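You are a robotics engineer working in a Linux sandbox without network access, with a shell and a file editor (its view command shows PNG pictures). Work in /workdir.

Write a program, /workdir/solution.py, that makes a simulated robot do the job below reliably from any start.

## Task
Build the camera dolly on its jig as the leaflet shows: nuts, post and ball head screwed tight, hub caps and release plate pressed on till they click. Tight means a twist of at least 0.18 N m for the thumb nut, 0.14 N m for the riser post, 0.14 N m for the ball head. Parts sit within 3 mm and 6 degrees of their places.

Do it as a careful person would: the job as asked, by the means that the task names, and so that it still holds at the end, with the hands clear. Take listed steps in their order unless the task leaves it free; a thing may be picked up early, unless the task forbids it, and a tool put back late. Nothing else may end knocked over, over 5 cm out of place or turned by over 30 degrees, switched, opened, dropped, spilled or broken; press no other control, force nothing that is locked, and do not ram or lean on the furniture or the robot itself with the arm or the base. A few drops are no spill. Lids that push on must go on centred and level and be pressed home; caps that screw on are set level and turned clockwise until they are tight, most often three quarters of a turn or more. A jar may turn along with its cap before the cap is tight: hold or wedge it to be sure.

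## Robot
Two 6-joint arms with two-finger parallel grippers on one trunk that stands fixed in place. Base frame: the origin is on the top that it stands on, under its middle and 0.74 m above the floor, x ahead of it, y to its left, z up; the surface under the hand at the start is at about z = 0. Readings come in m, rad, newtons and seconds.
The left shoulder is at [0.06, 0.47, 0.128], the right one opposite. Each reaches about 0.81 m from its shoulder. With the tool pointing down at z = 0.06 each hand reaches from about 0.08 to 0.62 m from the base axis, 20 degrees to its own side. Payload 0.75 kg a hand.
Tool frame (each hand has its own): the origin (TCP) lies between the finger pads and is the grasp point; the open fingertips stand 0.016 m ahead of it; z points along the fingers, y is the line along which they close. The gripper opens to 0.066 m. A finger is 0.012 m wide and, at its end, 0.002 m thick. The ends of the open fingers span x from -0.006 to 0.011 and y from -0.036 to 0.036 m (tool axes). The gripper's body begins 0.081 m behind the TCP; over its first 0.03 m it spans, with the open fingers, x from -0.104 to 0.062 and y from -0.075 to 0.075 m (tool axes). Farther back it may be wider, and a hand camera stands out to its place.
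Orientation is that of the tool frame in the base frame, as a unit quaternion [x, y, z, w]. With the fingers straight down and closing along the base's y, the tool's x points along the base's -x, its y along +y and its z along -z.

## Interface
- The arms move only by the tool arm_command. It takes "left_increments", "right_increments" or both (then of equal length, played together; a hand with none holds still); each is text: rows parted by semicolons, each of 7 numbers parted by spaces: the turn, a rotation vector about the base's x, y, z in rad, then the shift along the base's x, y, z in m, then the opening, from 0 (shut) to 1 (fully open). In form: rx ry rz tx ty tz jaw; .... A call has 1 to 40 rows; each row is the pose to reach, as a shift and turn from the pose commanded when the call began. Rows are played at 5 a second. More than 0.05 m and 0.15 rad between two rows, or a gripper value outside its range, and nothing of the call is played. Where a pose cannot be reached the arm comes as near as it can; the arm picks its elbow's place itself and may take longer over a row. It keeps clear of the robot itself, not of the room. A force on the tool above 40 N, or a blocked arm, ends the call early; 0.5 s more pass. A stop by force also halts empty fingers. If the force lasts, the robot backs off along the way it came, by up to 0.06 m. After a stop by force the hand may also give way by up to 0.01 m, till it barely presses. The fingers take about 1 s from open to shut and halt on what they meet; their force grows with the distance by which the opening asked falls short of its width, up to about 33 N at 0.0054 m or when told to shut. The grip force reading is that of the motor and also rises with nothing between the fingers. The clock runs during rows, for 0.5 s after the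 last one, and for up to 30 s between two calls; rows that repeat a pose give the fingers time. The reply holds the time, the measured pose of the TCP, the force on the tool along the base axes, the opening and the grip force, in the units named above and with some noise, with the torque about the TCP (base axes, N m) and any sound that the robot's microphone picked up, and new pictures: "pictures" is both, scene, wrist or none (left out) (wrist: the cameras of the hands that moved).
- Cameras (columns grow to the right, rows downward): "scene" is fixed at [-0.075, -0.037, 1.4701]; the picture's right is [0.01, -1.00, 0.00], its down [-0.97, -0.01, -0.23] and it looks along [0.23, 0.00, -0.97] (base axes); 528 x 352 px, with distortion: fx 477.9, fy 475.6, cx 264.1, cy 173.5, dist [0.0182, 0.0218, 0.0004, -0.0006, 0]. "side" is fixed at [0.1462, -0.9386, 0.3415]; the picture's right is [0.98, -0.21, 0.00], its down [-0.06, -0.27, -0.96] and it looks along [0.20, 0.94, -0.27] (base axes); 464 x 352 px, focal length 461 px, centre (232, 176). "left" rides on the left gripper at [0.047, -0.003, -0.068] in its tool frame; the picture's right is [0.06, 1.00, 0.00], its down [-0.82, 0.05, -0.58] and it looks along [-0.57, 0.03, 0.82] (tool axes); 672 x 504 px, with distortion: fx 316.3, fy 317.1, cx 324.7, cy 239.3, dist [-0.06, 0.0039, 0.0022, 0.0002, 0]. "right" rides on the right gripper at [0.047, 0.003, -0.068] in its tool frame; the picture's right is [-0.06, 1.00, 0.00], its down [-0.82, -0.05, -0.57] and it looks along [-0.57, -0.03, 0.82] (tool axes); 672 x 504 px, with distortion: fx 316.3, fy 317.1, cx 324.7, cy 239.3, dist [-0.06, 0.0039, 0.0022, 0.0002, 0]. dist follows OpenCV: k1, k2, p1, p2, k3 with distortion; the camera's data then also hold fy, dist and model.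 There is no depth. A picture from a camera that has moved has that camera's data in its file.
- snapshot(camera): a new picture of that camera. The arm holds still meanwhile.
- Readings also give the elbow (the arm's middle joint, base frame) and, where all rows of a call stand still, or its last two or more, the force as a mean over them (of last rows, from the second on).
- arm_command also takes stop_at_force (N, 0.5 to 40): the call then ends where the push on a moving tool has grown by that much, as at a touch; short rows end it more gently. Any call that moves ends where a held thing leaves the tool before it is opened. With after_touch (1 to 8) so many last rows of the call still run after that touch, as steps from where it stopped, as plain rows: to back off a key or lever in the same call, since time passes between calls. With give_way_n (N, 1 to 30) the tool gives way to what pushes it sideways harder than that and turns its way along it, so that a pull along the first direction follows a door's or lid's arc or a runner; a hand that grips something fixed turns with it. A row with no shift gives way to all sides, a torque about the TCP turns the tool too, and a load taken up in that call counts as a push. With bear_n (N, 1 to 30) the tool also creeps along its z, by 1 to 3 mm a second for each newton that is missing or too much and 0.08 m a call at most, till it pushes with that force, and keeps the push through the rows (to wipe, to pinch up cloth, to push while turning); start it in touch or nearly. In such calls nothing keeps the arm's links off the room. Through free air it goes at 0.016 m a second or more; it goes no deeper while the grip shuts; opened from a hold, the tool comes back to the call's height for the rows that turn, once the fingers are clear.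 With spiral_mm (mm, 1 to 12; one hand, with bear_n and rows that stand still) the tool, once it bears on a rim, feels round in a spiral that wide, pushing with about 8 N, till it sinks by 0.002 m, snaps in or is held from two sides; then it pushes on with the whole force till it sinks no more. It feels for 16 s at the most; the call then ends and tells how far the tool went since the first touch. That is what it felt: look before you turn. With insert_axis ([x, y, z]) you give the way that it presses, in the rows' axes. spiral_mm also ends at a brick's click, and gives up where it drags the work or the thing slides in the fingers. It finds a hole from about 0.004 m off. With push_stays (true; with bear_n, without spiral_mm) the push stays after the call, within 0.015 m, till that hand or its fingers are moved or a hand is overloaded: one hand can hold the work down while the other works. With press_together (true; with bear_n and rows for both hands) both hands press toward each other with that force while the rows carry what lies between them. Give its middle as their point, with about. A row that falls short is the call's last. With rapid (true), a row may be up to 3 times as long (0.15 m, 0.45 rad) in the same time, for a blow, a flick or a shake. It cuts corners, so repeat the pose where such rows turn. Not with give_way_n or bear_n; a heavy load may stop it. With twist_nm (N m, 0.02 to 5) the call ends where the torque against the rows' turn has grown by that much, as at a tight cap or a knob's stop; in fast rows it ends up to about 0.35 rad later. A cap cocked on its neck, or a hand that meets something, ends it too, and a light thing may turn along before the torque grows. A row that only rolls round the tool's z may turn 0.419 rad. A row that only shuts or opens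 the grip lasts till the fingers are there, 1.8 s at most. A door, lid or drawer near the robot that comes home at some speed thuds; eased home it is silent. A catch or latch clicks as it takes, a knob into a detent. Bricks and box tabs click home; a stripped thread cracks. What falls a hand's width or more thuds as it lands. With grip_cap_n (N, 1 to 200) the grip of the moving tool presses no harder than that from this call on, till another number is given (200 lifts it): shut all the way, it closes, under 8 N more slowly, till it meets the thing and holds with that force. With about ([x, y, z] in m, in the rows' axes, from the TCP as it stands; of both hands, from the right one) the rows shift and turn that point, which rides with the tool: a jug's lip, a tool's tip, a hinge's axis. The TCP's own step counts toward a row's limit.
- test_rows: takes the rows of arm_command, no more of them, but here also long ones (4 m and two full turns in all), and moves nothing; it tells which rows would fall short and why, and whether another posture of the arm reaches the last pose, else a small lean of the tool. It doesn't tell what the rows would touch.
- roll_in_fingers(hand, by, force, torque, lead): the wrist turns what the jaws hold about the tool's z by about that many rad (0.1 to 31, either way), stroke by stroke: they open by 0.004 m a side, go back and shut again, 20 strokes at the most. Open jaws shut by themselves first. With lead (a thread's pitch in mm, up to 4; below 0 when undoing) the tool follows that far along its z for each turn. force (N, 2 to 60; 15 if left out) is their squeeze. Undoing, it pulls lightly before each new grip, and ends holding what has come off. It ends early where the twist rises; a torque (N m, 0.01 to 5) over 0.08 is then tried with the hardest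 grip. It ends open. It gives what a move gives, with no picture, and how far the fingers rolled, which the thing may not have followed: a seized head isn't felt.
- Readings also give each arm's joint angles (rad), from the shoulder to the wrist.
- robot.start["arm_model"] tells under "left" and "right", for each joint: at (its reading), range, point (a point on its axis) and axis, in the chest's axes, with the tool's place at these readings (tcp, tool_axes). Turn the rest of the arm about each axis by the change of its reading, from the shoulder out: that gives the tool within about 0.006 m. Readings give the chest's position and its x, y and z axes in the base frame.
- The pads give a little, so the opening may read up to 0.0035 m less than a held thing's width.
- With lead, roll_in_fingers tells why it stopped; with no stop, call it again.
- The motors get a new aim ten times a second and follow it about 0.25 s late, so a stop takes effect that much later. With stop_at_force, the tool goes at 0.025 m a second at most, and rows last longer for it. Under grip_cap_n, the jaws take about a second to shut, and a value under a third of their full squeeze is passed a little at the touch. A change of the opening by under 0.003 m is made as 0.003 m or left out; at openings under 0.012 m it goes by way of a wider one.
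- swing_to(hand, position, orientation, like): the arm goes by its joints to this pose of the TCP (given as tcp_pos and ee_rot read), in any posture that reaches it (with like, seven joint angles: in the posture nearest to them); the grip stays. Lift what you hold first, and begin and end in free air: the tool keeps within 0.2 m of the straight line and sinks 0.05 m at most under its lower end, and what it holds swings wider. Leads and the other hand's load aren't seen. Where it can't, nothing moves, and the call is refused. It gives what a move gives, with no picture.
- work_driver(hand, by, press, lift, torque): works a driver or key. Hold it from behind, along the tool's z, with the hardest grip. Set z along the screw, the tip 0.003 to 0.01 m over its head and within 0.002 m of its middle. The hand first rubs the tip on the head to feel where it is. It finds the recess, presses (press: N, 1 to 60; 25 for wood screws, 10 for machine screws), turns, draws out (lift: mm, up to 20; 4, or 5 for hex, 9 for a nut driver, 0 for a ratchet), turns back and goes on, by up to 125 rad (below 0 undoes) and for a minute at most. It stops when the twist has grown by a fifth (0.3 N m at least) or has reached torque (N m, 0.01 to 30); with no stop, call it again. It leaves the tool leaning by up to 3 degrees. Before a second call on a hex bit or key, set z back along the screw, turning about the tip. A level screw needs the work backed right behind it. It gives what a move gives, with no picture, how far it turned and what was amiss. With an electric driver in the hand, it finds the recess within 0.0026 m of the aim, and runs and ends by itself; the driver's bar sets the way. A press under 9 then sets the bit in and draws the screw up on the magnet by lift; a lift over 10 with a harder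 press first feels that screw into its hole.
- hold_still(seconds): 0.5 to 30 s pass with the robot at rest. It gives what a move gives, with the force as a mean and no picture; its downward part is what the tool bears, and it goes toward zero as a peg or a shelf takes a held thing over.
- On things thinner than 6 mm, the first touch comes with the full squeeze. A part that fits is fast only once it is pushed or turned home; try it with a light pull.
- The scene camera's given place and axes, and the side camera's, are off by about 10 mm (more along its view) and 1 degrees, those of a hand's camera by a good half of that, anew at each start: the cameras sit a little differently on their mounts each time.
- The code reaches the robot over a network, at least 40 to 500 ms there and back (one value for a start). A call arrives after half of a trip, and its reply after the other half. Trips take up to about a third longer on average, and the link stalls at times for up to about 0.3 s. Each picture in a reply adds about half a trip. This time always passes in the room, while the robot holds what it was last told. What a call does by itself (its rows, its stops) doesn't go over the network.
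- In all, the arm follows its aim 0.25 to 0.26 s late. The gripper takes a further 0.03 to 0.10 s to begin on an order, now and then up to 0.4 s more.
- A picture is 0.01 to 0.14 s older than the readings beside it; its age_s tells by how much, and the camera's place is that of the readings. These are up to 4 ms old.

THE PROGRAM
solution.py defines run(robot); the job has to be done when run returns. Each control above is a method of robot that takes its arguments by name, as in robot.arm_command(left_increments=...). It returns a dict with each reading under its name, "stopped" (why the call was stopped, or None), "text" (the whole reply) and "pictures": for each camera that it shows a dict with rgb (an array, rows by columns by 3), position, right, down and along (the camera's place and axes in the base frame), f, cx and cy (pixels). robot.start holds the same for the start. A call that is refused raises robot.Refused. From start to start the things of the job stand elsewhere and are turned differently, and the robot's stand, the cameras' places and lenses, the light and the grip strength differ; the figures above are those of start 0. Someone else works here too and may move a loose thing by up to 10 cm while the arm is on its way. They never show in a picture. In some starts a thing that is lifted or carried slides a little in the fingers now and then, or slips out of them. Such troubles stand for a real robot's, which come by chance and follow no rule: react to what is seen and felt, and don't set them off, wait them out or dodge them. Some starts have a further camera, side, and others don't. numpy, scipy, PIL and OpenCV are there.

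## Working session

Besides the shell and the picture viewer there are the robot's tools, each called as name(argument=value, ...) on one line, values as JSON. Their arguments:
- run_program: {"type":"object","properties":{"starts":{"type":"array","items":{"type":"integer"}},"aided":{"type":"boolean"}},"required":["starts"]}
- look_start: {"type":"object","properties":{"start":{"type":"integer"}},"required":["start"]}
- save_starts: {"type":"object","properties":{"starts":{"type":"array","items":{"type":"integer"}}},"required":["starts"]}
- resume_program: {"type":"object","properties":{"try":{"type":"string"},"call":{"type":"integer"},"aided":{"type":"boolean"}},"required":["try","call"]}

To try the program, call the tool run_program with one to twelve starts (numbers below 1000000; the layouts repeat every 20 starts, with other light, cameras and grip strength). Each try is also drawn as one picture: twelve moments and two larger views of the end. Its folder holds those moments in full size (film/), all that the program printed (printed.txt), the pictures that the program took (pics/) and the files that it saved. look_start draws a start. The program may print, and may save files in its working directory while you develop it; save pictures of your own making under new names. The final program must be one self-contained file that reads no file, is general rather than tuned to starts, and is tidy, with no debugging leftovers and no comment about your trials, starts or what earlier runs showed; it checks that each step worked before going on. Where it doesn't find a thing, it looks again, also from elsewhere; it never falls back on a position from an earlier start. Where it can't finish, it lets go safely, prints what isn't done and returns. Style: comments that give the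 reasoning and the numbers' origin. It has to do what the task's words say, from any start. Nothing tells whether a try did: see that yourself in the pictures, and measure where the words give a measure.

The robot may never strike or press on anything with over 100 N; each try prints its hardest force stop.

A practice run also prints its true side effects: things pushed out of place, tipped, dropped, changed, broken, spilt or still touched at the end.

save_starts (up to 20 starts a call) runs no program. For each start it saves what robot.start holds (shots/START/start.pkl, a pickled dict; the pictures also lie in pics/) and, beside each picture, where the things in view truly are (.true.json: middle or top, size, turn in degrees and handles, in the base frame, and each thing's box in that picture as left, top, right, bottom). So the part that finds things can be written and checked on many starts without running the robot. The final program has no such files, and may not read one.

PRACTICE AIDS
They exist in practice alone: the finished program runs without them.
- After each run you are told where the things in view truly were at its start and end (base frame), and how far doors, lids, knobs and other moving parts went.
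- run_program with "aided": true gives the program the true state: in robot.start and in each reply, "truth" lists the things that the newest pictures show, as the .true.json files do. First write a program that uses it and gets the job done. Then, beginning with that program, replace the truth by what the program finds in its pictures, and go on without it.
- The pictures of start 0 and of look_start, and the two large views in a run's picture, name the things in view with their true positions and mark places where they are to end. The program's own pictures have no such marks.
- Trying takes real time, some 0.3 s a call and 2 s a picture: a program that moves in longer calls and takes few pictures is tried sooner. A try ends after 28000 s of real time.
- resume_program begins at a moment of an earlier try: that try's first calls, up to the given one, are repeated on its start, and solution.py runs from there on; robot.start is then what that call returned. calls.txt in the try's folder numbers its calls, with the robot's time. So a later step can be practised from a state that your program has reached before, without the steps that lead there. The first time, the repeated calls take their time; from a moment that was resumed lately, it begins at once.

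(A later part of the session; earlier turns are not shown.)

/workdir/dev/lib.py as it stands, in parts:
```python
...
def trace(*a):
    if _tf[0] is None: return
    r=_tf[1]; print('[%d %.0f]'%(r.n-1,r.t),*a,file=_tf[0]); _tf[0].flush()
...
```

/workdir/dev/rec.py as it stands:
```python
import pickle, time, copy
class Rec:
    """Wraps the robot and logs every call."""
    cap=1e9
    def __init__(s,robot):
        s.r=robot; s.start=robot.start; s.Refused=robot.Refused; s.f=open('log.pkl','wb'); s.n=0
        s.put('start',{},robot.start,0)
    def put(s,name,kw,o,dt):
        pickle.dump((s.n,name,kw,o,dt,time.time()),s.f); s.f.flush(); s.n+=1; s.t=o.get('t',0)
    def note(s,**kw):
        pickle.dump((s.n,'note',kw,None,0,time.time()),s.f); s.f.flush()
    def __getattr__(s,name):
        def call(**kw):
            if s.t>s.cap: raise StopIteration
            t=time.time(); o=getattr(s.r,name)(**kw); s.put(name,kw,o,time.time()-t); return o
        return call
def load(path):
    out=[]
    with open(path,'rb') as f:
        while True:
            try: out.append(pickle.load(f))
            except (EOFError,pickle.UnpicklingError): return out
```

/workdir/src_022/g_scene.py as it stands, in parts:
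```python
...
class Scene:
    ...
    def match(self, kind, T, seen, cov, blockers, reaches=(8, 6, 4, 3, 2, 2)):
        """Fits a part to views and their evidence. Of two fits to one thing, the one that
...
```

```bash
cd /workdir/src; cat h_plan.py
```

```text
# ---------------------------------------------------------------------------------------------
# Planning: which hand takes a part how, and where it is set down to be taken anew
# ---------------------------------------------------------------------------------------------

# A way to hold a part where it is. turn is the part's symmetry that the grasp is used with, and
# slack is how far each finger stands off before it closes.
Way = collections.namedtuple('Way', 'cost arm grasp turn tool slack')
# What it costs to get a part onto its seat from some hold, and where it is set down next, if so.
Onward = collections.namedtuple('Onward', 'cost place')
SET_DOWN_COST = 4
HOVER = 45 * MM
SPOTS = [np.array([x, y * s, 0]) * MM for s in (1, -1) for x, y in [(-118, 55), (0, 105)] + [
    (x, y) for x in (-110, -42, 0, 55, 105) for y in (115, 185, 275, 340) if x or y > 200]]


class Seat:
    """A part's place: its pose on its bearer, how far out from there (mm) the two first meet,
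    and how far out it still is when it has slid on and has to be screwed or pressed. part is the
    one that is on it, if any, and spun is how far that has been screwed (rad)."""

    def __init__(self, kind, bearer, T, entry, stop=0.0):
        self.kind, self.bearer, self.on_bearer = kind, bearer, T
        self.entry, self.stop = entry * MM, stop * MM
        self.part, self.spun = None, 0.0

    def occupy(self, part):
        """Notes that a part, or none, is on the seat."""
        if self.part:
            self.part.seat = None
        self.part = part
        if part:
            part.seat = self

    @property
    def T(self):
        return self.bearer.T @ self.on_bearer

    def out(self, by):
        return self.T @ pose(p=EZ * by)

    def turn(self, T):
        """The turn with which a part that is about at T would sit squarely."""
        D, middle = inv(self.T) @ T, self.kind.shape.middle
        if not (self.kind.round or self.kind.torque):
            return min(self.kind.turns, key=lambda turn: norm(gap(turn, D)[3:]))
        R = turn_onto(D[:3, 2], EZ * np.sign(D[2, 2])) @ D[:3, :3]
        return pose(R, middle - R @ middle)

    def offset(self, T):
        """How far a part's pose is off the seat's axis, out along it, and askew."""
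        D = inv(self.T) @ T
        if self.kind.reversible and D[2, 2] < 0:
            D = D @ self.kind.turns[-1]
        return norm(D[:2, 3]), D[2, 3], angle(D[:3, 2], EZ)

    def bears(self, part):
        """Whether a part is some of the way on. None can be too far on, however it looks."""
        off, out, askew = self.offset(part.T)
        return off < 3.5 * MM and -8 * MM < out < self.entry - 1.5 * MM and askew < 12 * DEG

    def rests(self, part):
        """Whether a part lies squarely on the seat, if perhaps not down in it."""
        off, out, askew = self.offset(part.T)
        return off < 2 * MM and out < self.entry + 1.5 * MM and askew < 10 * DEG

    def is_home(self, part):
        """The task allows 3 mm and 6 degrees."""
        off, out, askew = self.offset(part.T)
        return self.bears(part) and max(off, out) < 2.5 * MM and askew < 5.5 * DEG


class Planner(Scene):
    def backed(self, arm, tool, by=HOVER, lean=12 * DEG):
        T = shifted(tool, -tool[:3, 2] * by)
        return arm.leaned(T, lean if arm.solve(T) is not None else 12 * DEG)

    def strain(self, arm, tool, lean):
        """The tool's pose, leaned if need be, and how awkward it is; None if out of reach."""
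        leaned = arm.leaned(tool, lean)
        q = arm.solve(leaned, 0.15)
        if q is None or q[2] < arm.crook + 0.22:
            return None
        margins = np.r_[q - arm.limits[:, 0], arm.limits[:, 1] - q, q[4] - 0.2, q[2] - arm.crook]
        return leaned, (20 * angle(leaned[:3, 2], tool[:3, 2]) + 0.1 * abs(q[5])
                        + 8 * np.sum(np.maximum(0.6 - margins, 0) ** 2))

    def elbow_room(self, arm, grasp, tool, things):
        """The slack that leaves the fingers most room on their way in, and that room."""
        poses = [arm.solve(self.backed(arm, tool, by)) for by in (0, 12 * MM, 27 * MM, HOVER)]
        best = (0, 0)
        for slack in (5 * MM, 3.5 * MM, 2 * MM) if all(q is not None for q in poses) else ():
            room = slack
            for q in poses:
                if room > best[1]:
                    room = self.room(arm.body(q, min(grasp.width + 2 * slack, OPEN)), things,
                                     room, 4 * MM)
            best = max(best, (slack, room), key=lambda b: b[1])
            if room == slack:
                break
        # Nor may the fingers close on something else, such as a cradle's rails.
        shut = self.room(fingers(tool, grasp.width), things, 3 * MM, 4 * MM) if best[1] else 0
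        return best[0], min(best[1], shut + 2 * MM) if shut > 0 else 0

    def way(self, arm, grasp, part, poses, limit=np.inf, seat=None):
        """The best way to hold a part with a grasp at any of the (turn, pose) given, or None."""
        options, best, screw = [], None, seat and part.kind.torque
        for turn, T in poses:
            tool = T @ grasp.T
            tilt = np.arccos(np.clip(-tool[2, 2], -1, 1))
            cost = grasp.cost + (tilt / (35 * DEG)) ** 2 + 6 * tool[2, 1] ** 2
            level = abs(tool[2, 1]) < 0.6 or grasp.tip is not None
            if tilt < STEEPEST and level and cost < limit:
                reach = self.strain(arm, tool, (2.5 if screw else 4) * DEG)
                if reach and screw:     # the first stroke must be long enough to catch the thread
                    roll = arm.roll(arm.solve(reach[0]))
                    reach = (reach[0], reach[1] + 0.5 * (roll + 3)) if roll < 0 else None
                if reach:
                    options.append((cost + reach[1], turn, reach[0]))
        # The grasps for mounting from above are made to pass close over the bearer.
        skimmed = seat.bearer.shape if seat and seat.T[2, 2] > 0.7 else None
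        things = [(shape, T) for shape, T in self.obstacles(arm, part, other_arm=False)
                  if shape is not skimmed] if options else []
        for cost, turn, tool in sorted(options, key=lambda option: option[0]):
            if cost < limit:
                slack, room = self.elbow_room(arm, grasp, tool, things)
                cost += (5 - room / MM) ** 2 / 3
                if room > 0.3 * MM and cost < limit:
                    best, limit = Way(cost, arm, grasp, turn, tool, slack), cost
        return best

    def way_at(self, arm, grasp, part, T, limit=np.inf, setting_down=False):
        poses = [(turn, T @ turn) for turn in part.kind.turns]
        if setting_down and grasp.tip is not None:
            poses = [(turn, rested(part.shape, T @ grasp.tip)) for turn, T in poses]
        return self.way(arm, grasp, part, poses, limit)

    def way_on(self, arm, grasp, part, seat):
        """A screwed part may go on at any angle."""
        turns = [pose(R) for R in SPINS] if part.kind.torque else part.kind.turns
        return self.way(arm, grasp, part, [(turn, seat.T @ turn) for turn in turns],
                        seat=seat) if grasp.mounts else None

    def plan_in_place(self, seat, arms):
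        """Like plan, for taking hold anew of the part that is on a seat (and so on its axis)."""
        part = seat.part
        part.T = seat.out(np.clip(seat.offset(part.T)[1], 0, seat.entry)) @ seat.turn(part.T)
        poses = [(turn, part.T @ turn) for turn in part.kind.turns]
        ways = [self.way(arm, grasp, part, poses, seat=seat)
                for arm in arms for grasp in part.kind.grasps if grasp.mounts]
        way = min(filter(None, ways), default=None,
                  key=lambda way: way.cost + 2 * self.failures[way.arm, way.grasp] ** 2)
        return way and (part, way, None)

    def places(self, part, rests):
        """Poses on free spots of the mat in which a part can be set down."""
        things = self.obstacles(self.arms[0], part, other_arm=False)
        places = [rested(part.shape, pose(R, spot - R @ part.shape.middle))
                  for spot in SPOTS if all(norm(spot - p) > 0.04 for p in self.avoided)
                  for up in rests for R in part.kind.lying(up, 8)]
        return [part.kind.levelled(T) for T in places
                if np.all(np.abs(carry(T, part.shape.corners)[:, :2]) < MAT_HALF - 5 * MM)
                and self.room([(part.shape, T)], things, 12 * MM, 13 * MM) >= 12 * MM]

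    def via_set_down(self, part, onward, rests, holds):
        """What each of the holds costs if the part is set down and then goes on as in onward."""
        places = []
        for T in self.places(part, rests):
            cost = np.inf
            for (arm, grasp), rest in sorted(onward.items(), key=lambda item: item[1].cost):
                way = self.way_at(arm, grasp, part, T, cost - rest.cost)
                cost = way.cost + rest.cost if way else cost
            # The middle of the mat is where a part that falls is least likely to be lost.
            places.append(Onward(cost + SET_DOWN_COST + 2 * norm(T[:2, 3]), T))
        found = {}
        for cost, T in sorted(places, key=lambda place: place.cost):
            for arm, grasp in holds if cost < np.inf else ():
                limit = found[arm, grasp].cost - 0.5 if (arm, grasp) in found else np.inf
                way = self.way_at(arm, grasp, part, T, limit - cost, True)
                if way:
                    found[arm, grasp] = Onward(cost + way.cost, T)
        return found

    def plan(self, seat, parts, arms):
        """The part to take for a seat, the way to take it, and where to set it down, if at all;
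        or None."""
        kind = seat.kind
        holds = list(itertools.product(self.arms, kind.grasps))
        picks, plans = {}, []
        for part in parts:
            part.T = kind.levelled(part.T)
            ways = [self.way_at(*hold, part, part.T) for hold in holds]
            picks[part] = {(way.arm, way.grasp): way for way in ways if way}
        for set_downs in range(3):
            for part in parts:
                ways = [self.way_on(*hold, part, seat) for hold in holds if hold[0] in arms]
                onward = {(way.arm, way.grasp): Onward(way.cost, None) for way in ways if way}
                if set_downs == 2:
                    onward = self.via_set_down(part, onward, kind.rests[:1], holds)
                if set_downs:
                    onward = self.via_set_down(part, onward, kind.rests if set_downs == 2
                                               else kind.rests[:1], picks[part])
                # A way that has failed before counts for less each time. A part beside the jig
                # goes first, before others are mounted over it.
                urge = 3 * (abs(part.middle[1]) < 0.11)
                plans += [(way.cost + onward[hold].cost + 2 * self.failures[hold] ** 2 - urge,
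                           set_downs, part, way, onward[hold].place)
                          for hold, way in picks[part].items() if hold in onward]
            best = min(plans, key=lambda plan: plan[0], default=None)
            if best and best[0] < (9, 30, np.inf)[set_downs]:
                trace('plan', kind.name, best[1], '%.1f' % best[0], best[3].arm.name, 'pick %.1f slack %.1f tilt %.0f' % (best[3].cost, best[3].slack * 1e3, angle(best[3].tool[:3, 2], -EZ) / DEG), best[2].middle * 1e3, None if best[4] is None else best[4][:3, 3] * 1e3)
                return best[2:]
        return None
```

```bash
cd /workdir/runs; for d in 002_start2 003_start0 004_start0; do echo $d; ls $d $d/pics | tr '\n' ' ' | cut -c1-900; echo; done; ls /workdir/pics | head; sed -n 95,125p ../src/c_shape.py
```

```text
002_start2
002_start2: pics  002_start2/pics: 000_left.json 000_left.png 000_right.json 000_right.png 000_scene.json 000_scene.png 000_side.json 000_side.png 

003_start0
003_start0: calls.txt film film.png pics printed.txt solution.py  003_start0/pics: 000_left.json 000_left.png 000_right.json 000_right.png 000_scene.json 000_scene.png 000_side.json 000_side.png 002_right.json 002_right.png 003_right.json 003_right.png 005_right.json 005_right.png 006_right.json 006_right.png 007_right.json 007_right.png 008_right.json 008_right.png 010_right.json 010_right.png 011_right.json 011_right.png 012_right.json 012_right.png 014_right.json 014_right.png 015_right.json 015_right.png 016_right.json 016_right.png 018_right.json 018_right.png 019_right.json 019_right.png 021_left.json 021_left.png 022_left.json 022_left.png 024_scene.json 024_scene.png 

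004_start0
004_start0: calls.txt film film.png log.pkl pics printed.txt solution.py  004_start0/pics: 000_left.json 000_left.png 000_right.json 000_right.png 000_scene.json 000_scene.png 000_side.json 000_side.png 039_right.json 039_right.png 041_right.json 041_right.png 043_right.json 043_right.png 046_right.json 046_right.png 048_right.json 048_right.png 050_right.json 050_right.png 052_right.json 052_right.png 055_right.json 055_right.png 057_right.json 057_right.png 059_right.json 059_right.png 062_right.json 062_right.png 064_right.json 064_right.png 065_right.json 065_right.png 066_right.json 066_right.png 068_right.json 068_right.png 069_right.json 069_right.png 070_right.json 070_right.png 072_right.json 072_right.png 073_right.json 073_right.png 075_right.json 075_right.png 076_right.json 076_right.png 078_right.json 078_right.png 079_right.json 079_right.png 080_right.json 080_right.png 0

             *[rod((8, 35 * s), (8, 66.3 * s), (6, 67.3 * s), axis=0, at=(0, 0, 8))
               for s in (1, -1)], marks=[(rod((7, 16)), EZ), (rod((7, 0)), -EZ)])
NUT = Shape(rod((26.8, 4), (28.8, 5), (28.8, 13), (26.8, 14)), rod((15, 0), (15, 4)),
            marks=[(rod((7, 14)), EZ), (rod((7, 0)), -EZ)])
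WHEEL = Shape(rod((46, 0), (52, 3), (52, 19), (46, 22)),
              marks=[(rod((d, z)), n) for d in (8.2, 22) for z, n in ((0, -EZ), (22, EZ))])
CAP = Shape(rod((16.3, 0), (16.3, 14), (12.5, 16)), marks=[(rod((8, 0)), -EZ)],
            seams=[rod((16.3, 9.8))])
POST = Shape(rod((24.8, 0), (24.8, 36)), rod((9.5, 36), (9.5, 44)), marks=[(rod((9.5, 0)), -EZ)],
             seams=[rod((24.8, 10)), rod((24.8, 32))])
HEAD = Shape(rod((34.2, 0), (34.2, 33), (26, 36)), rod((23, 36), (17, 40), (10, 42.5)),
             rod((10, 42), (10, 46.7)), block(46.7, 43.4, (46.7, 52.5)),
             *[block(32, (17.8 * s, 21.2 * s), (52.5, 56.5)) for s in (1, -1)],
             *[block((20.8 * s, 23.3 * s), 15, (52.5, 55.3)) for s in (1, -1)],
             marks=[(rod((9.5, 0)), -EZ)])
PLATE = Shape(block(40, 34, (0, 9)), rod((6.4, 9), (6.4, 14.3)),
              marks=[(block(34, (6 * s, 14 * s), (9, 9))[[0, 2, 6, 4]], EZ) for s in (1, -1)])

# The deck and its jig, in the mat's frame.
STUD_X, CHANNEL_Z, DECK_Z = 68 * MM, 41.5 * MM, 44.5 * MM
DECK = Shape(block(170, 64, (33.5, 41.5)), block(112, 64, (41.5, 44.5)),
             *[block((80 * s, 85 * s), 64, (41.5, 44.5)) for s in (1, -1)],
             *[rod((6, 41.5), (6, 68), (4, 69), at=(68 * s, 0, 0)) for s in (1, -1)],
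             rod((9.5, 44.5), (9.5, 53)))
JIG = Shape(block(184, 49, (11, 33.5)),
            *[block(64, (32.7 * s, 38.5 * s), (11, 40.5)) for s in (1, -1)],
            *[block((85.7 * s, 92 * s), 40, (33.5, 40.5)) for s in (1, -1)])
CRADLES = [Shape(*[block((near * s, far * s), length, (11, top)) + np.array([x, y, 0]) * MM
                   for s in (1, -1)], spacing=3 * MM)
           for x, near, far, length, top in ((5, 17, 21, 18, 18), (-80, 6.5, 11.5, 14.4, 14))
           for y in (-220, -150, 150, 220)]
```

```bash
cd /workdir/runs; python3 - <<'E'
import cv2,glob,numpy as np
fs=sorted(glob.glob('003_start0/pics/0*_right.png')+glob.glob('003_start0/pics/02*_left.png'))
ims=[cv2.resize(cv2.imread(f),(336,252)) for f in fs]
for im,f in zip(ims,fs): cv2.putText(im,f.split('/')[-1],(5,20),0,0.6,(0,255,255),2)
while len(ims)%4: ims.append(0*ims[0])
cv2.imwrite('/workdir/v/a.png',np.vstack([np.hstack(ims[i:i+4]) for i in range(0,len(ims),4)]))
E
```

```text
(no output)
```

View /workdir/v/a.png

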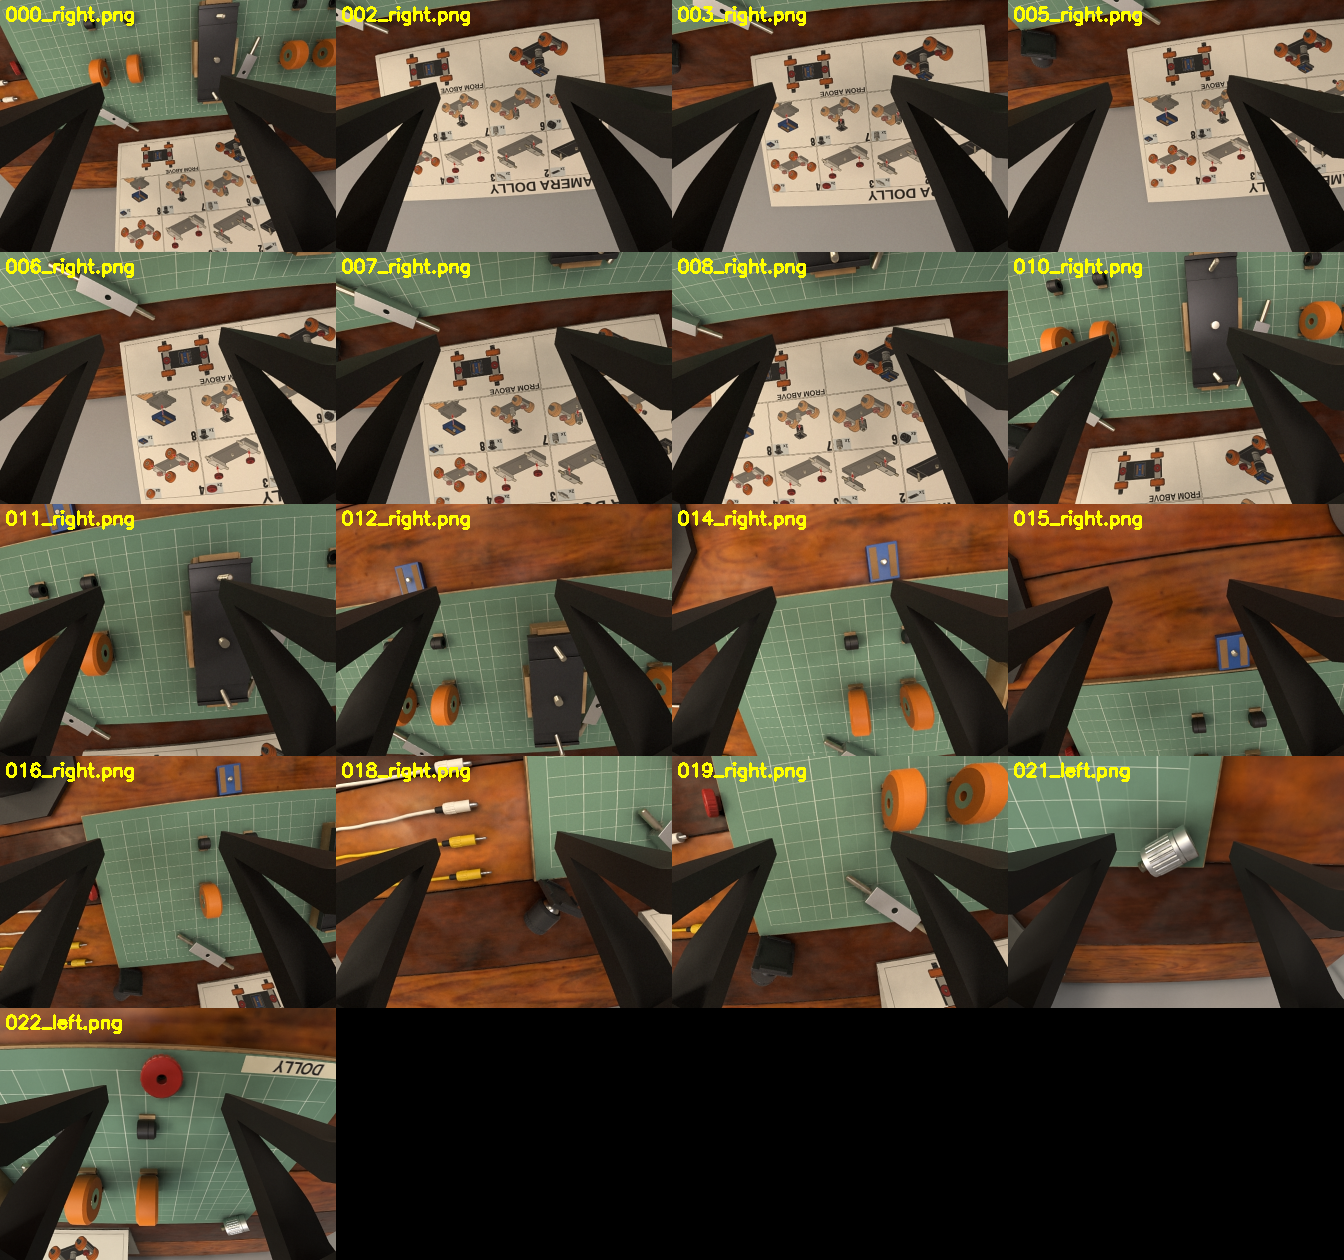

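```bash
cd /workdir/runs; python3 - <<'E'
import cv2,numpy as np
def crop(f,x,y,w,h,s):
    im=cv2.imread('003_start0/pics/'+f)[y:y+h,x:x+w][::-1,::-1]
    return cv2.resize(im,(w*s,h*s),interpolation=cv2.INTER_CUBIC)
a=crop('007_right.png',215,140,160,130,4); b=crop('010_right.png',185,374,160,130,4)
c=crop('007_right.png',165,275,160,130,4); d=crop('003_right.png',310,40,160,130,4)
cv2.imwrite('/workdir/v/a.png',np.vstack([np.hstack([a,b]),np.hstack([c,d])]))
E
```

```text
(no output)
```

View /workdir/v/a.png

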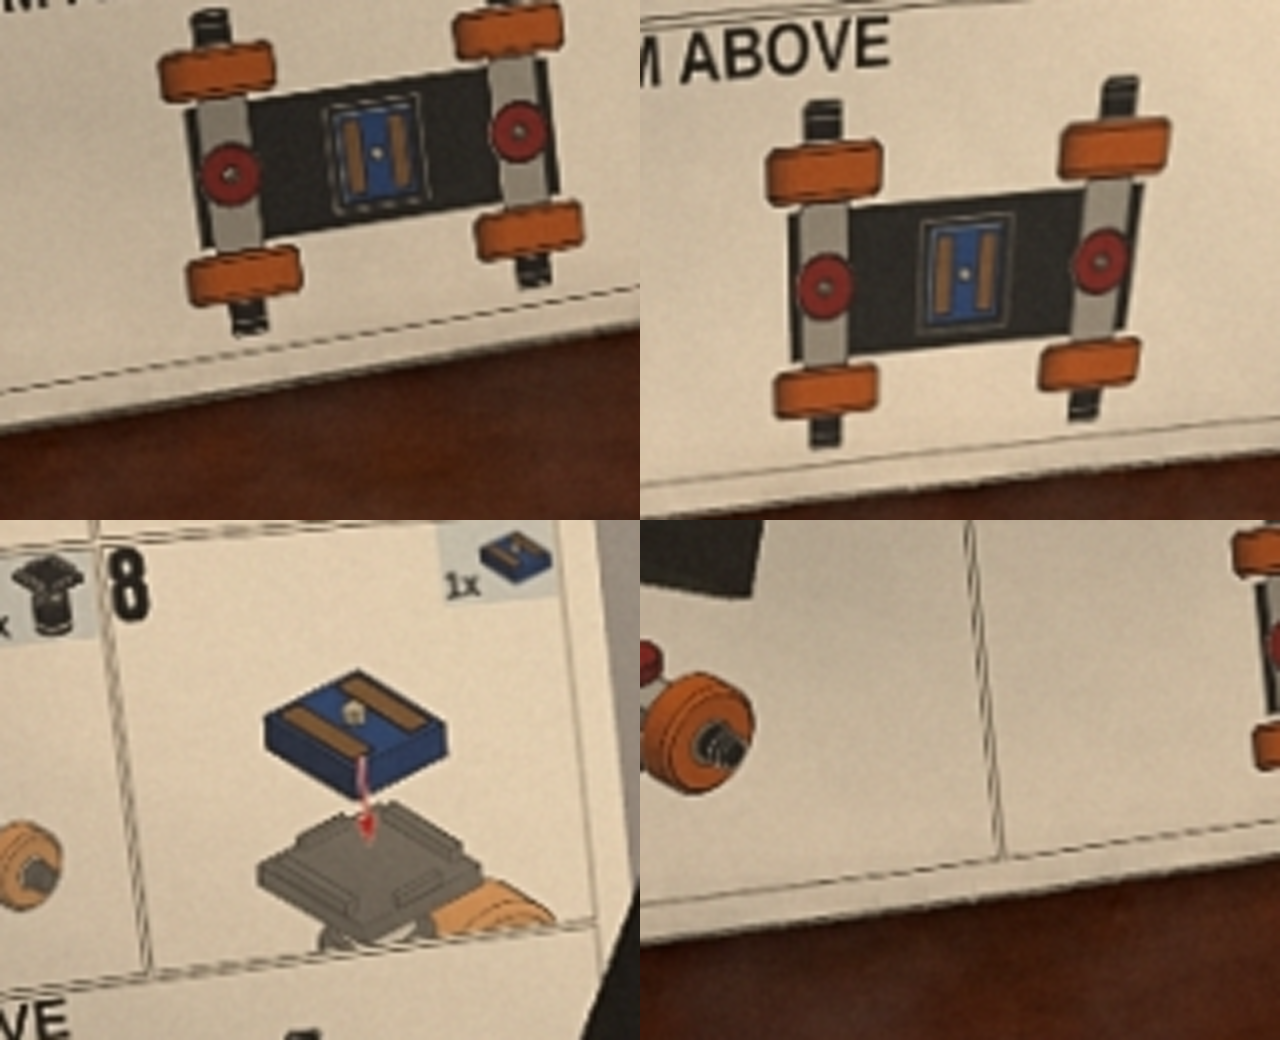

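```bash
cd /workdir/dev; cat rp.py | head -40; cat tt.py; cat stub.py; cat lib.py | head -120
```

```text
"""replays a run's log through the program; play(run, cls, only)"""
from lib import *
import lib,sys
class Done(BaseException): pass
class Player:
    class Refused(Exception): pass
    def __init__(s,run,upto=1e9):
        s.log=[l for l in load('/workdir/runs/%s/log.pkl'%run) if l[1]!='note']; s.start=s.o=s.log[0][3]; s.n=1; s.t=0; s.upto=upto
        d=[t for t in s.start.get('truth',[]) if 'deck' in t['name']]; s.O=np.array(d[0]['centre'])*[1,1,0] if d else None
    def note(s,**k): pass
    def __getattr__(s,name):
        if name.startswith('__'): raise AttributeError
        def call(**kw):
            if s.n>=len(s.log) or s.n>s.upto: raise Done
            l=s.log[s.n]; assert l[1]==name and set(l[2])==set(kw),(s.n,l[1],name,list(kw),list(l[2]))
            s.n+=1; s.o=l[3]; s.t=s.o['t']; return s.o
        return call
    def truth(s,kind,p):
        ts=[t for t in s.o.get('truth',[]) if kind.name.split()[-1] in t['name']]
        if not ts: return None
        t=min(ts,key=lambda t:norm(t['centre']-s.O-p)); return np.array(t['centre'])-s.O,t
def play(run,cls=Dev,only=None,ck=None,upto=1e9):
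    os.makedirs('/tmp/rp',exist_ok=True); os.chdir('/tmp/rp')
    r=Player(run,upto)
    try:
        if ck: s=restore('/workdir/runs/%s/%s.ck'%(run,ck),r); s.__class__=cls
        else: s=cls(r); s.survey()
        s.r=r; s.only=only; s.count=0; s.build()
    except (Done,Trouble): pass
    return s
lib.checkpoint=lambda *a:None
"""tt.py RUN name a b : truth of the thing of that name nearest the hand (rel. to the deck's start), on change"""
from rec import load
import sys,glob,numpy as np
run=sys.argv[1]; pats=sys.argv[2].split(','); a,b=int(sys.argv[3]),int(sys.argv[4])
log=load(glob.glob('/workdir/runs/'+run+'/log.pkl')[0]); last=None; O=None; out=[]
for n,name,kw,o,dt,tm in log:
    if o is None or not o.get('truth'): continue
    if O is None:
        d=[t for t in o['truth'] if 'deck' in t['name']]
        if d: O=np.array(d[0]['centre'])*[1,1,0]
    if not a<=n<=b: continue
    h=kw.get('hand') or ('left' if 'left_increments' in kw else 'right'); p=np.array(o[h+'_tcp_pos']); s=''
    for pat in pats:
        ts=[t for t in o['truth'] if pat in t['name']]
        if ts:
            t=min(ts,key=lambda t:np.linalg.norm(t['centre']-p)); c=(t['centre']-O)*1e3
            s+=' %s %.0f,%.0f z%.0f y%.0f t%d'%(pat[0],c[0],c[1],t['foot_top_z'][0]*1e3,t['yaw'],t['tilt'])
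    if s!=last: out.append('[%d]%s'%(n,s))
    last=s
print(' |'.join(out)[:3500])
import sys,os
sys.path.insert(0,'/workdir/dev')
from lib import *
def run(robot):
    main(robot,cap=1800)
import glob,os
exec(compile(''.join(open(f).read() for f in sorted(glob.glob(os.environ.get('SRC','/workdir/src')+'/[a-y]_*.py'))),'/workdir/dev/_all.py','exec'))
open('/workdir/dev/_all.py','w').write(''.join(open(f).read() for f in sorted(glob.glob(os.environ.get('SRC','/workdir/src')+'/[a-y]_*.py'))))
import pickle, time
from rec import Rec, load
from cam import save, sheet
np.set_printoptions(precision=2,suppress=True,linewidth=200,floatmode='fixed')
class Fake:
    def __init__(s,start): s.start=start
def replay(path, final=True):
    """views of a log, located with the calibration"""
    log=load(path); st=log[0][3]
    arms={h:Arm(Fake(st),h) for h in ('left','right')}; views=[]
    for n,name,kw,o,dt,tm in log:
        if name=='note':
            if views: views[-1].notes.update(kw)
            continue
        if o is None or 'left_tcp_pos' not in o: continue
        for h,a in arms.items():
            a.take(o)
        for h,a in arms.items():
            if h in (o.get('pictures') or {}):
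                v=a.locate(o['pictures'][h],True); v.n=n; v.notes={}; v.q=a.q; v.truth=o.get('truth'); v.qs={k:b.q for k,b in arms.items()}; v.widths={k:b.width for k,b in arms.items()}; views.append(v)
    if final:
        for v in views:
            exp=v.arm.camera_model(v.q)[0]; v.miss=gap(v.T,exp)
            v.T=exp; L=v.grid_points()
            if L is not None and v.on_grid: v.fit_grid(*L[:2],np.diag(MODEL_ERROR**2))
            v.tool=v.T@inv(v.arm.camera)
    return arms,views
def overlay(v,items,p=None,half=0.05,px=500,gamma=0.6,label=''):
    if p is None: im=v.rgb.copy(); k=1; M=np.eye(3)[:2]
    else:
        p=np.array(p,float); c=v.project(p); d=norm(p-v.T[:3,3]); r=half/d*v.f; k=px/2/r
        M=np.array([[k,0,px/2-c[0]*k],[0,k,px/2-c[1]*k]])
        im=cv2.warpAffine(v.rgb,M,(px,px),flags=cv2.INTER_CUBIC)
    im=(255*(im/255.)**gamma).astype(np.uint8)
    for sh,T in items:
        P=carry(T,sh.points[sh.contour(carry(inv(T),v.T[:3,3]))[0]]); P=P[in_sight(v,P)]
        for u in v.project(P)*k+M[:,2]:
            if np.abs(u).max()<5000: cv2.circle(im,(int(u[0]*16),int(u[1]*16)),12,(0,255,255),-1,cv2.LINE_AA,4)
    cv2.putText(im,str(label),(5,22),0,0.6,(255,255,0),2); return im
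def keep(name,im): cv2.imwrite(name+'.png',np.ascontiguousarray(im[...,::-1]))

_tf=[None,None]
def trace(*a):
    if _tf[0] is None: return
    r=_tf[1]; print('[%d %.0f]'%(r.n-1,r.t),*a,file=_tf[0]); _tf[0].flush()
def begin(robot):
    r=Rec(robot); _tf[:]=open('trace.txt','w'),r; return r

def picture_of(view,shape,T,label):
    if _tf[0] is None: return
    _tf.append(0); p=carry(T,shape.middle); im=overlay(view,[(shape,T)],p,max(0.028,shape.radius*1.15),300,label='%d %s'%(_tf[1].n-1,label))
    cv2.imwrite('o%03d.jpg'%(len(_tf)-2),np.ascontiguousarray(im[...,::-1]))

def note(arm):
    if _tf[0] is None: return
    _tf[1].note(arm=arm.name,aim=arm.aim.copy(),q=arm.q.copy())
    ex=[l for l in arm.reply['text'].split('\n') if l.startswith('heard')]
    if ex: trace('   ',ex)
def checkpoint(s,name):
    """saves the program's state so that a resumed try can go on from here"""
    r=s.arms[0].robot
    for a in s.arms: a.robot=None
    with open(name+'.ck','wb') as f: _Pk(f).dump((r.n,s))
    for a in s.arms: a.robot=r
    trace('== checkpoint',name,'call',r.n-1)
def _consts():
    c={}
    for k in [*COUNTS,DECKS]:
        c[k.name]=k; c[k.name+'/shape']=k.shape
        for i,g in enumerate(k.grasps): c['%s/%d'%(k.name,i)]=g
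    return c
class _Pk(pickle.Pickler):
    ids=None
    def persistent_id(s,o):
        if s.ids is None: s.ids={id(v):k for k,v in _consts().items()}
        return s.ids.get(id(o))
class _Un(pickle.Unpickler):
    def persistent_load(s,k): return _consts().get(k)
def restore(path,robot=None):
    n,s=_Un(open(path,'rb')).load()
    if robot is not None:
        robot.n=n
        for a in s.arms: a.robot=robot
    return s
class Dev(Builder):
    upto=99; only=None; count=0
    def mount(s,seat,arms):
        s.count+=1
        if s.only is not None and s.count-1 not in s.only:
            p=Part(seat.kind,seat.T); p.seat=seat; return p
        for p in s.parts:
            if p.mounted and p.kind is seat.kind and seat.offset(p.T)[0]<0.006 and abs(seat.offset(p.T)[1])<0.006: return p
        k=sum(p.mounted for p in s.parts)
        if k>=s.upto: raise StopIteration
        checkpoint(s,'c%02d'%k)
        return Builder.mount(s,seat,arms)
def main(robot,ck=None,upto=99,only=None,cap=1e9):
    import traceback
    robot=begin(robot); robot.cap=cap
    try:
        if ck: s=restore(ck,robot)
        else: s=Dev(robot); s.survey()
        s.upto=upto; s.only=only; s.count=0; s.build()
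        s.withdraw()
    except StopIteration: pass
    except Exception as e:
        trace(traceback.format_exc()); print('END',repr(e)[:200])
    print('mounted',sum(p.mounted for p in s.parts),'t %.0f calls %d cpu %.0f'%(robot.t,robot.n,time.process_time()))
def views_of(run):
    """all views of a run, located as the program did (with the scene object)"""
    log=load('/workdir/runs/'+run+'/log.pkl'); s=Dev(Fake(log[0][3])); V={}
    for n,name,kw,o,dt,tm in log:
        if o is None: continue
        for a in s.arms: a.take(o)
        for a in s.arms:
            if a.fresh is not None: v=s.picture(a); v.n=n; V[n if n else a.name]=v
    return s,V
```

```bash
cd /workdir/dev; cat > y1.py <<'E'
"""turn of head and post from set-on to tight"""
import sys,glob,re,numpy as np
from rec import load
for d in sorted(sum((glob.glob('/workdir/runs/%s_*'%r) for r in sys.argv[1:]),[])):
    try: tr=open(d+'/trace.txt').read().split('\n')
    except Exception: continue
    m=[i for i,l in enumerate(tr) if 'checkpoint c13' in l]; e=[i for i,l in enumerate(tr) if 'checkpoint c14' in l]
    if not m or not e: continue
    seg=tr[m[-1]:e[-1]]; num=lambda l:int(re.match(r'\[(\d+)',l).group(1))
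    st=[l for l in seg if ' stroke ' in l]; ti=[l for l in seg if ' tighten ' in l]
    if not st: continue
    log=[l for l in load(d+'/log.pkl') if l[1]!='note' and l[3] is not None]
    def yaws(name,a,b): return [(l[0],t['yaw']) for l in log if a<=l[0]<=b for t in l[3].get('truth') or [] if name in t['name']]
    n0=num(st[0]); n1=num(seg[-1])
    y0=yaws('ball head',0,n0); y1=yaws('ball head',n1-1,10**5); p0=yaws('post',0,n0); p1=yaws('post',n1-1,10**5)
    if not y0 or not y1: continue
    w=lambda a:(a+180)%360-180
    print(d[-12:],'y0 %4.0f y1 %4.0f d %4.0f'%(y0[-1][1],y1[0][1],w(y1[0][1]-y0[-1][1])),'post',w(p1[0][1]-p0[-1][1]) if p1 else None,'spun',st[-1].split('spun')[1].split()[0],'n',len(st),'tight',' '.join(l.split()[-1] for l in ti),'T' if any('TROUBLE' in l for l in seg) else '')
E
python3 y1.py 020 021
```

```text
/020_start14 y0  -17 y1  -69 d  -52 post 0.0 spun 18.6 n 5 tight 0.19 0.22 0.26 0.27 
/020_start15 y0  -50 y1 -100 d  -50 post -2.0 spun 18.6 n 5 tight 0.19 0.21 0.24 0.25 
/020_start18 y0   68 y1   21 d  -47 post 0.0 spun 18.6 n 5 tight 0.20 0.16 0.24 0.28 
s/020_start3 y0   65 y1   21 d  -44 post -1.0 spun 18.5 n 5 tight 0.20 0.19 0.24 0.25 T
s/020_start5 y0  -22 y1  -68 d  -46 post 0.0 spun 18.6 n 5 tight 0.16 0.24 0.25 0.26 
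s/020_start7 y0  -47 y1  -96 d  -49 post 0.0 spun 18.5 n 5 tight 0.15 0.17 0.22 0.27 
/021_start20 y0   44 y1  -14 d  -58 post -3.0 spun 18.6 n 5 tight 0.21 0.22 0.24 0.24 0.26 
/021_start21 y0  -48 y1  -95 d  -47 post 0.0 spun 18.5 n 5 tight 0.19 0.22 0.28 
/021_start22 y0 -113 y1 -161 d  -48 post 0.0 spun 18.6 n 5 tight 0.15 0.14 0.22 0.26 0.25 
/021_start24 y0  -19 y1  -74 d  -55 post -3.0 spun 18.5 n 5 tight 0.16 0.16 0.23 0.24 0.27 0.26 T
/021_start26 y0  -16 y1  -57 d  -41 post -3.0 spun 18.6 n 5 tight 0.20 0.20 0.21 0.29 0.28 
/021_start28 y0 -113 y1 -159 d  -46 post -2.0 spun 18.5 n 5 tight 0.12 0.14 0.22 0.23 0.28 
/021_start29 y0  -40 y1  -89 d  -49 post -2.0 spun 18.6 n 5 tight 0.17 0.20 0.20 0.27 0.28 
/021_start30 y0  -17 y1  -69 d  -52 post 0.0 spun 18.6 n 5 tight 0.17 0.20 0.27 0.29 T
/021_start31 y0  -45 y1  -97 d  -52 post -1.0 spun 18.6 n 5 tight 0.24 0.25 
/021_start32 y0  -48 y1 -101 d  -53 post -3.0 spun 18.6 n 5 tight 0.22 0.22 0.25 0.23 0.29 
/021_start33 y0 -113 y1 -156 d  -43 post 0.0 spun 18.6 n 5 tight 0.18 0.23 0.26 
/021_start37 y0 -112 y1 -159 d  -47 post 0.0 spun 18.6 n 5 tight 0.17 0.22 0.26 0.28 
```

```bash
cd /workdir/dev; grep -n "checkpoint c13\|checkpoint c14" ../runs/021_start37/trace.txt; sed -n "$(grep -n 'checkpoint c13' ../runs/021_start37/trace.txt | cut -d: -f1),$(grep -n 'checkpoint c14' ../runs/021_start37/trace.txt | cut -d: -f1)p" ../runs/021_start37/trace.txt | grep -v "settle\|   view\|track \|heard" | cut -c1-170; python3 tt.py 021_start37 "ball head" 400 600
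```

```text
610:[442 997] == checkpoint c13 call 442
668:[498 1118] == checkpoint c14 call 498
[442 997] == checkpoint c13 call 442
[442 997] plan ball head 1 10.0 right pick 3.0 slack 5.0 tilt 41 [  47.87 -335.69   31.63] [-110.00 -115.00   11.00]
[443 1004]    twin 76.7 15.1
[445 1008]   grabbed w 33.0 of 34.2 [-0.71  0.72  1.07  5.30  2.56  4.16] [ 0.80 -0.20  0.30]
[448 1017]    twin 25.7 -16.3
[448 1017]    twin 27.1 -16.2
[448 1017]    grip [1.23 0.11 1.05 6.23 2.13 3.60]
[449 1021]   down [ -0.73  -0.12   1.48   0.22 -10.38  -1.42] [-1.50  0.00  8.90]
[452 1026]    twin 129.8 7.7
[452 1026] plan ball head 0 0.6 right pick 0.1 slack 5.0 tilt 0 [-110.54 -115.64   39.41] None
[453 1032]    twin 126.4 -4.6
[455 1037]   grabbed w 43.4 of 43.4 [-0.63 -0.11  0.31  3.96  2.87  5.63] [0.20 0.10 0.30]
[458 1045]    twin 134.4 12.3
[458 1045]    twin 132.3 14.2
[458 1045]    grip [-0.11  0.22 -0.30  9.14 -2.90  8.26]
[458 1045]   deck first 0.74 others []
[458 1045]   deck 0.74 74 [-0.08 -0.83 -0.02  0.05  0.16 -1.86]
[458 1045]    twin -1.9 -1.9
[459 1048]   pushed to 3.5 [-0.81  0.14  5.73] 0.2 [-0.20  1.80  8.10]
[461 1050]   pushed to 1.8 [-0.71  0.37  5.62] 0.3 [ 0.70  3.00 11.70]
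[463 1055]   stroke -2.43 to 2.93 twist 0.02 spun 5.4 False [1.50 3.00 3.10] w 43.4 out 4.4
[466 1060]    above [ 1.09 -0.50 -0.80]
[468 1065]    regrip [-0.30  0.57  1.70  5.90 -6.39  4.12] [0.60 2.00 2.30] bend 1.12
[469 1066]    w 47.6 [-0.83  0.50  1.40] [-2.50 -3.40 -2.10] 0.00
[471 1071]   stroke -1.79 to 2.93 twist 0.04 spun 10.1 False [-2.20 -3.10  0.40] w 47.6 out 2.3
[474 1075]    above [-0.14 -0.48 -0.29]
[476 1080]    regrip [-0.90  0.27  0.60  1.33 -1.32  4.26] [0.20 0.80 3.30] bend 1.12
[477 1082]    w 43.7 [-0.62  0.08 -0.79] [ 0.90  1.40 -0.10] -0.00
[479 1086]   stroke -1.79 to 2.94 twist 0.01 spun 14.8 False [2.00 0.80 0.50] w 43.4 out 1.1
[482 1091]    above [1.13 0.32 0.26]
[484 1096]    regrip [-1.21 -0.21  0.99  6.45 -2.60  4.75] [1.00 0.80 2.20] bend 1.13
[485 1098]    w 47.6 [-0.51 -0.08 -0.71] [ 3.20  3.10 -0.20] 0.03
[487 1101]   stroke -1.78 to 0.56 twist 0.00 spun 17.1 False [-1.40  1.40  0.00] w 47.6 out 0.5
[489 1106]    stop stopped in row 16 (right hand): the torque grew by the amount asked; the commanded pose is now the measured one
[490 1107]   stroke 0.56 to 1.97 twist -0.08 spun 18.6 True [-1.50 -1.30 -0.70] w 47.6 out 0.3
[492 1110]    tighten 2.002 lag 0.020 twist 0.17
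[493 1111]    tighten 2.051 lag 0.021 twist 0.22
[494 1112]    tighten 2.094 lag 0.028 twist 0.26
[495 1113]    tighten 2.145 lag 0.027 twist 0.28
[498 1118] == checkpoint c14 call 498
[400] b 49,-336 z6 y25 t84 |[445] b 47,-336 z5 y26 t83 |[447] b 47,-336 z32 y25 t83 |[448] b -107,-117 z55 y91 t2 |[449] b -109,-116 z11 y90 t1 |[450] b -110,-116 z11 y91 t0 |[455] b -111,-116 z11 y90 t1 |[457] b -111,-115 z38 y90 t0 |[458] b 1,-2 z102 y-166 t1 |[459] b 0,-1 z86 y-165 t0 |[463] b 0,-1 z85 y-112 t0 |[464] b 0,-1 z85 y-113 t0 |[471] b 0,-1 z83 y-23 t0 |[479] b -1,-1 z82 y66 t0 |[480] b 0,-1 z82 y66 t0 |[487] b 0,-1 z82 y-68 t0 |[489] b 0,-1 z81 y-149 t0 |[492] b 0,-1 z81 y-151 t0 |[493] b 0,-1 z81 y-153 t0 |[494] b 0,-1 z81 y-156 t0 |[495] b 0,-1 z81 y-159 t0 |[505] b 0,0 z81 y-159 t0 |[506] b 0,-1 z81 y-159 t0
```

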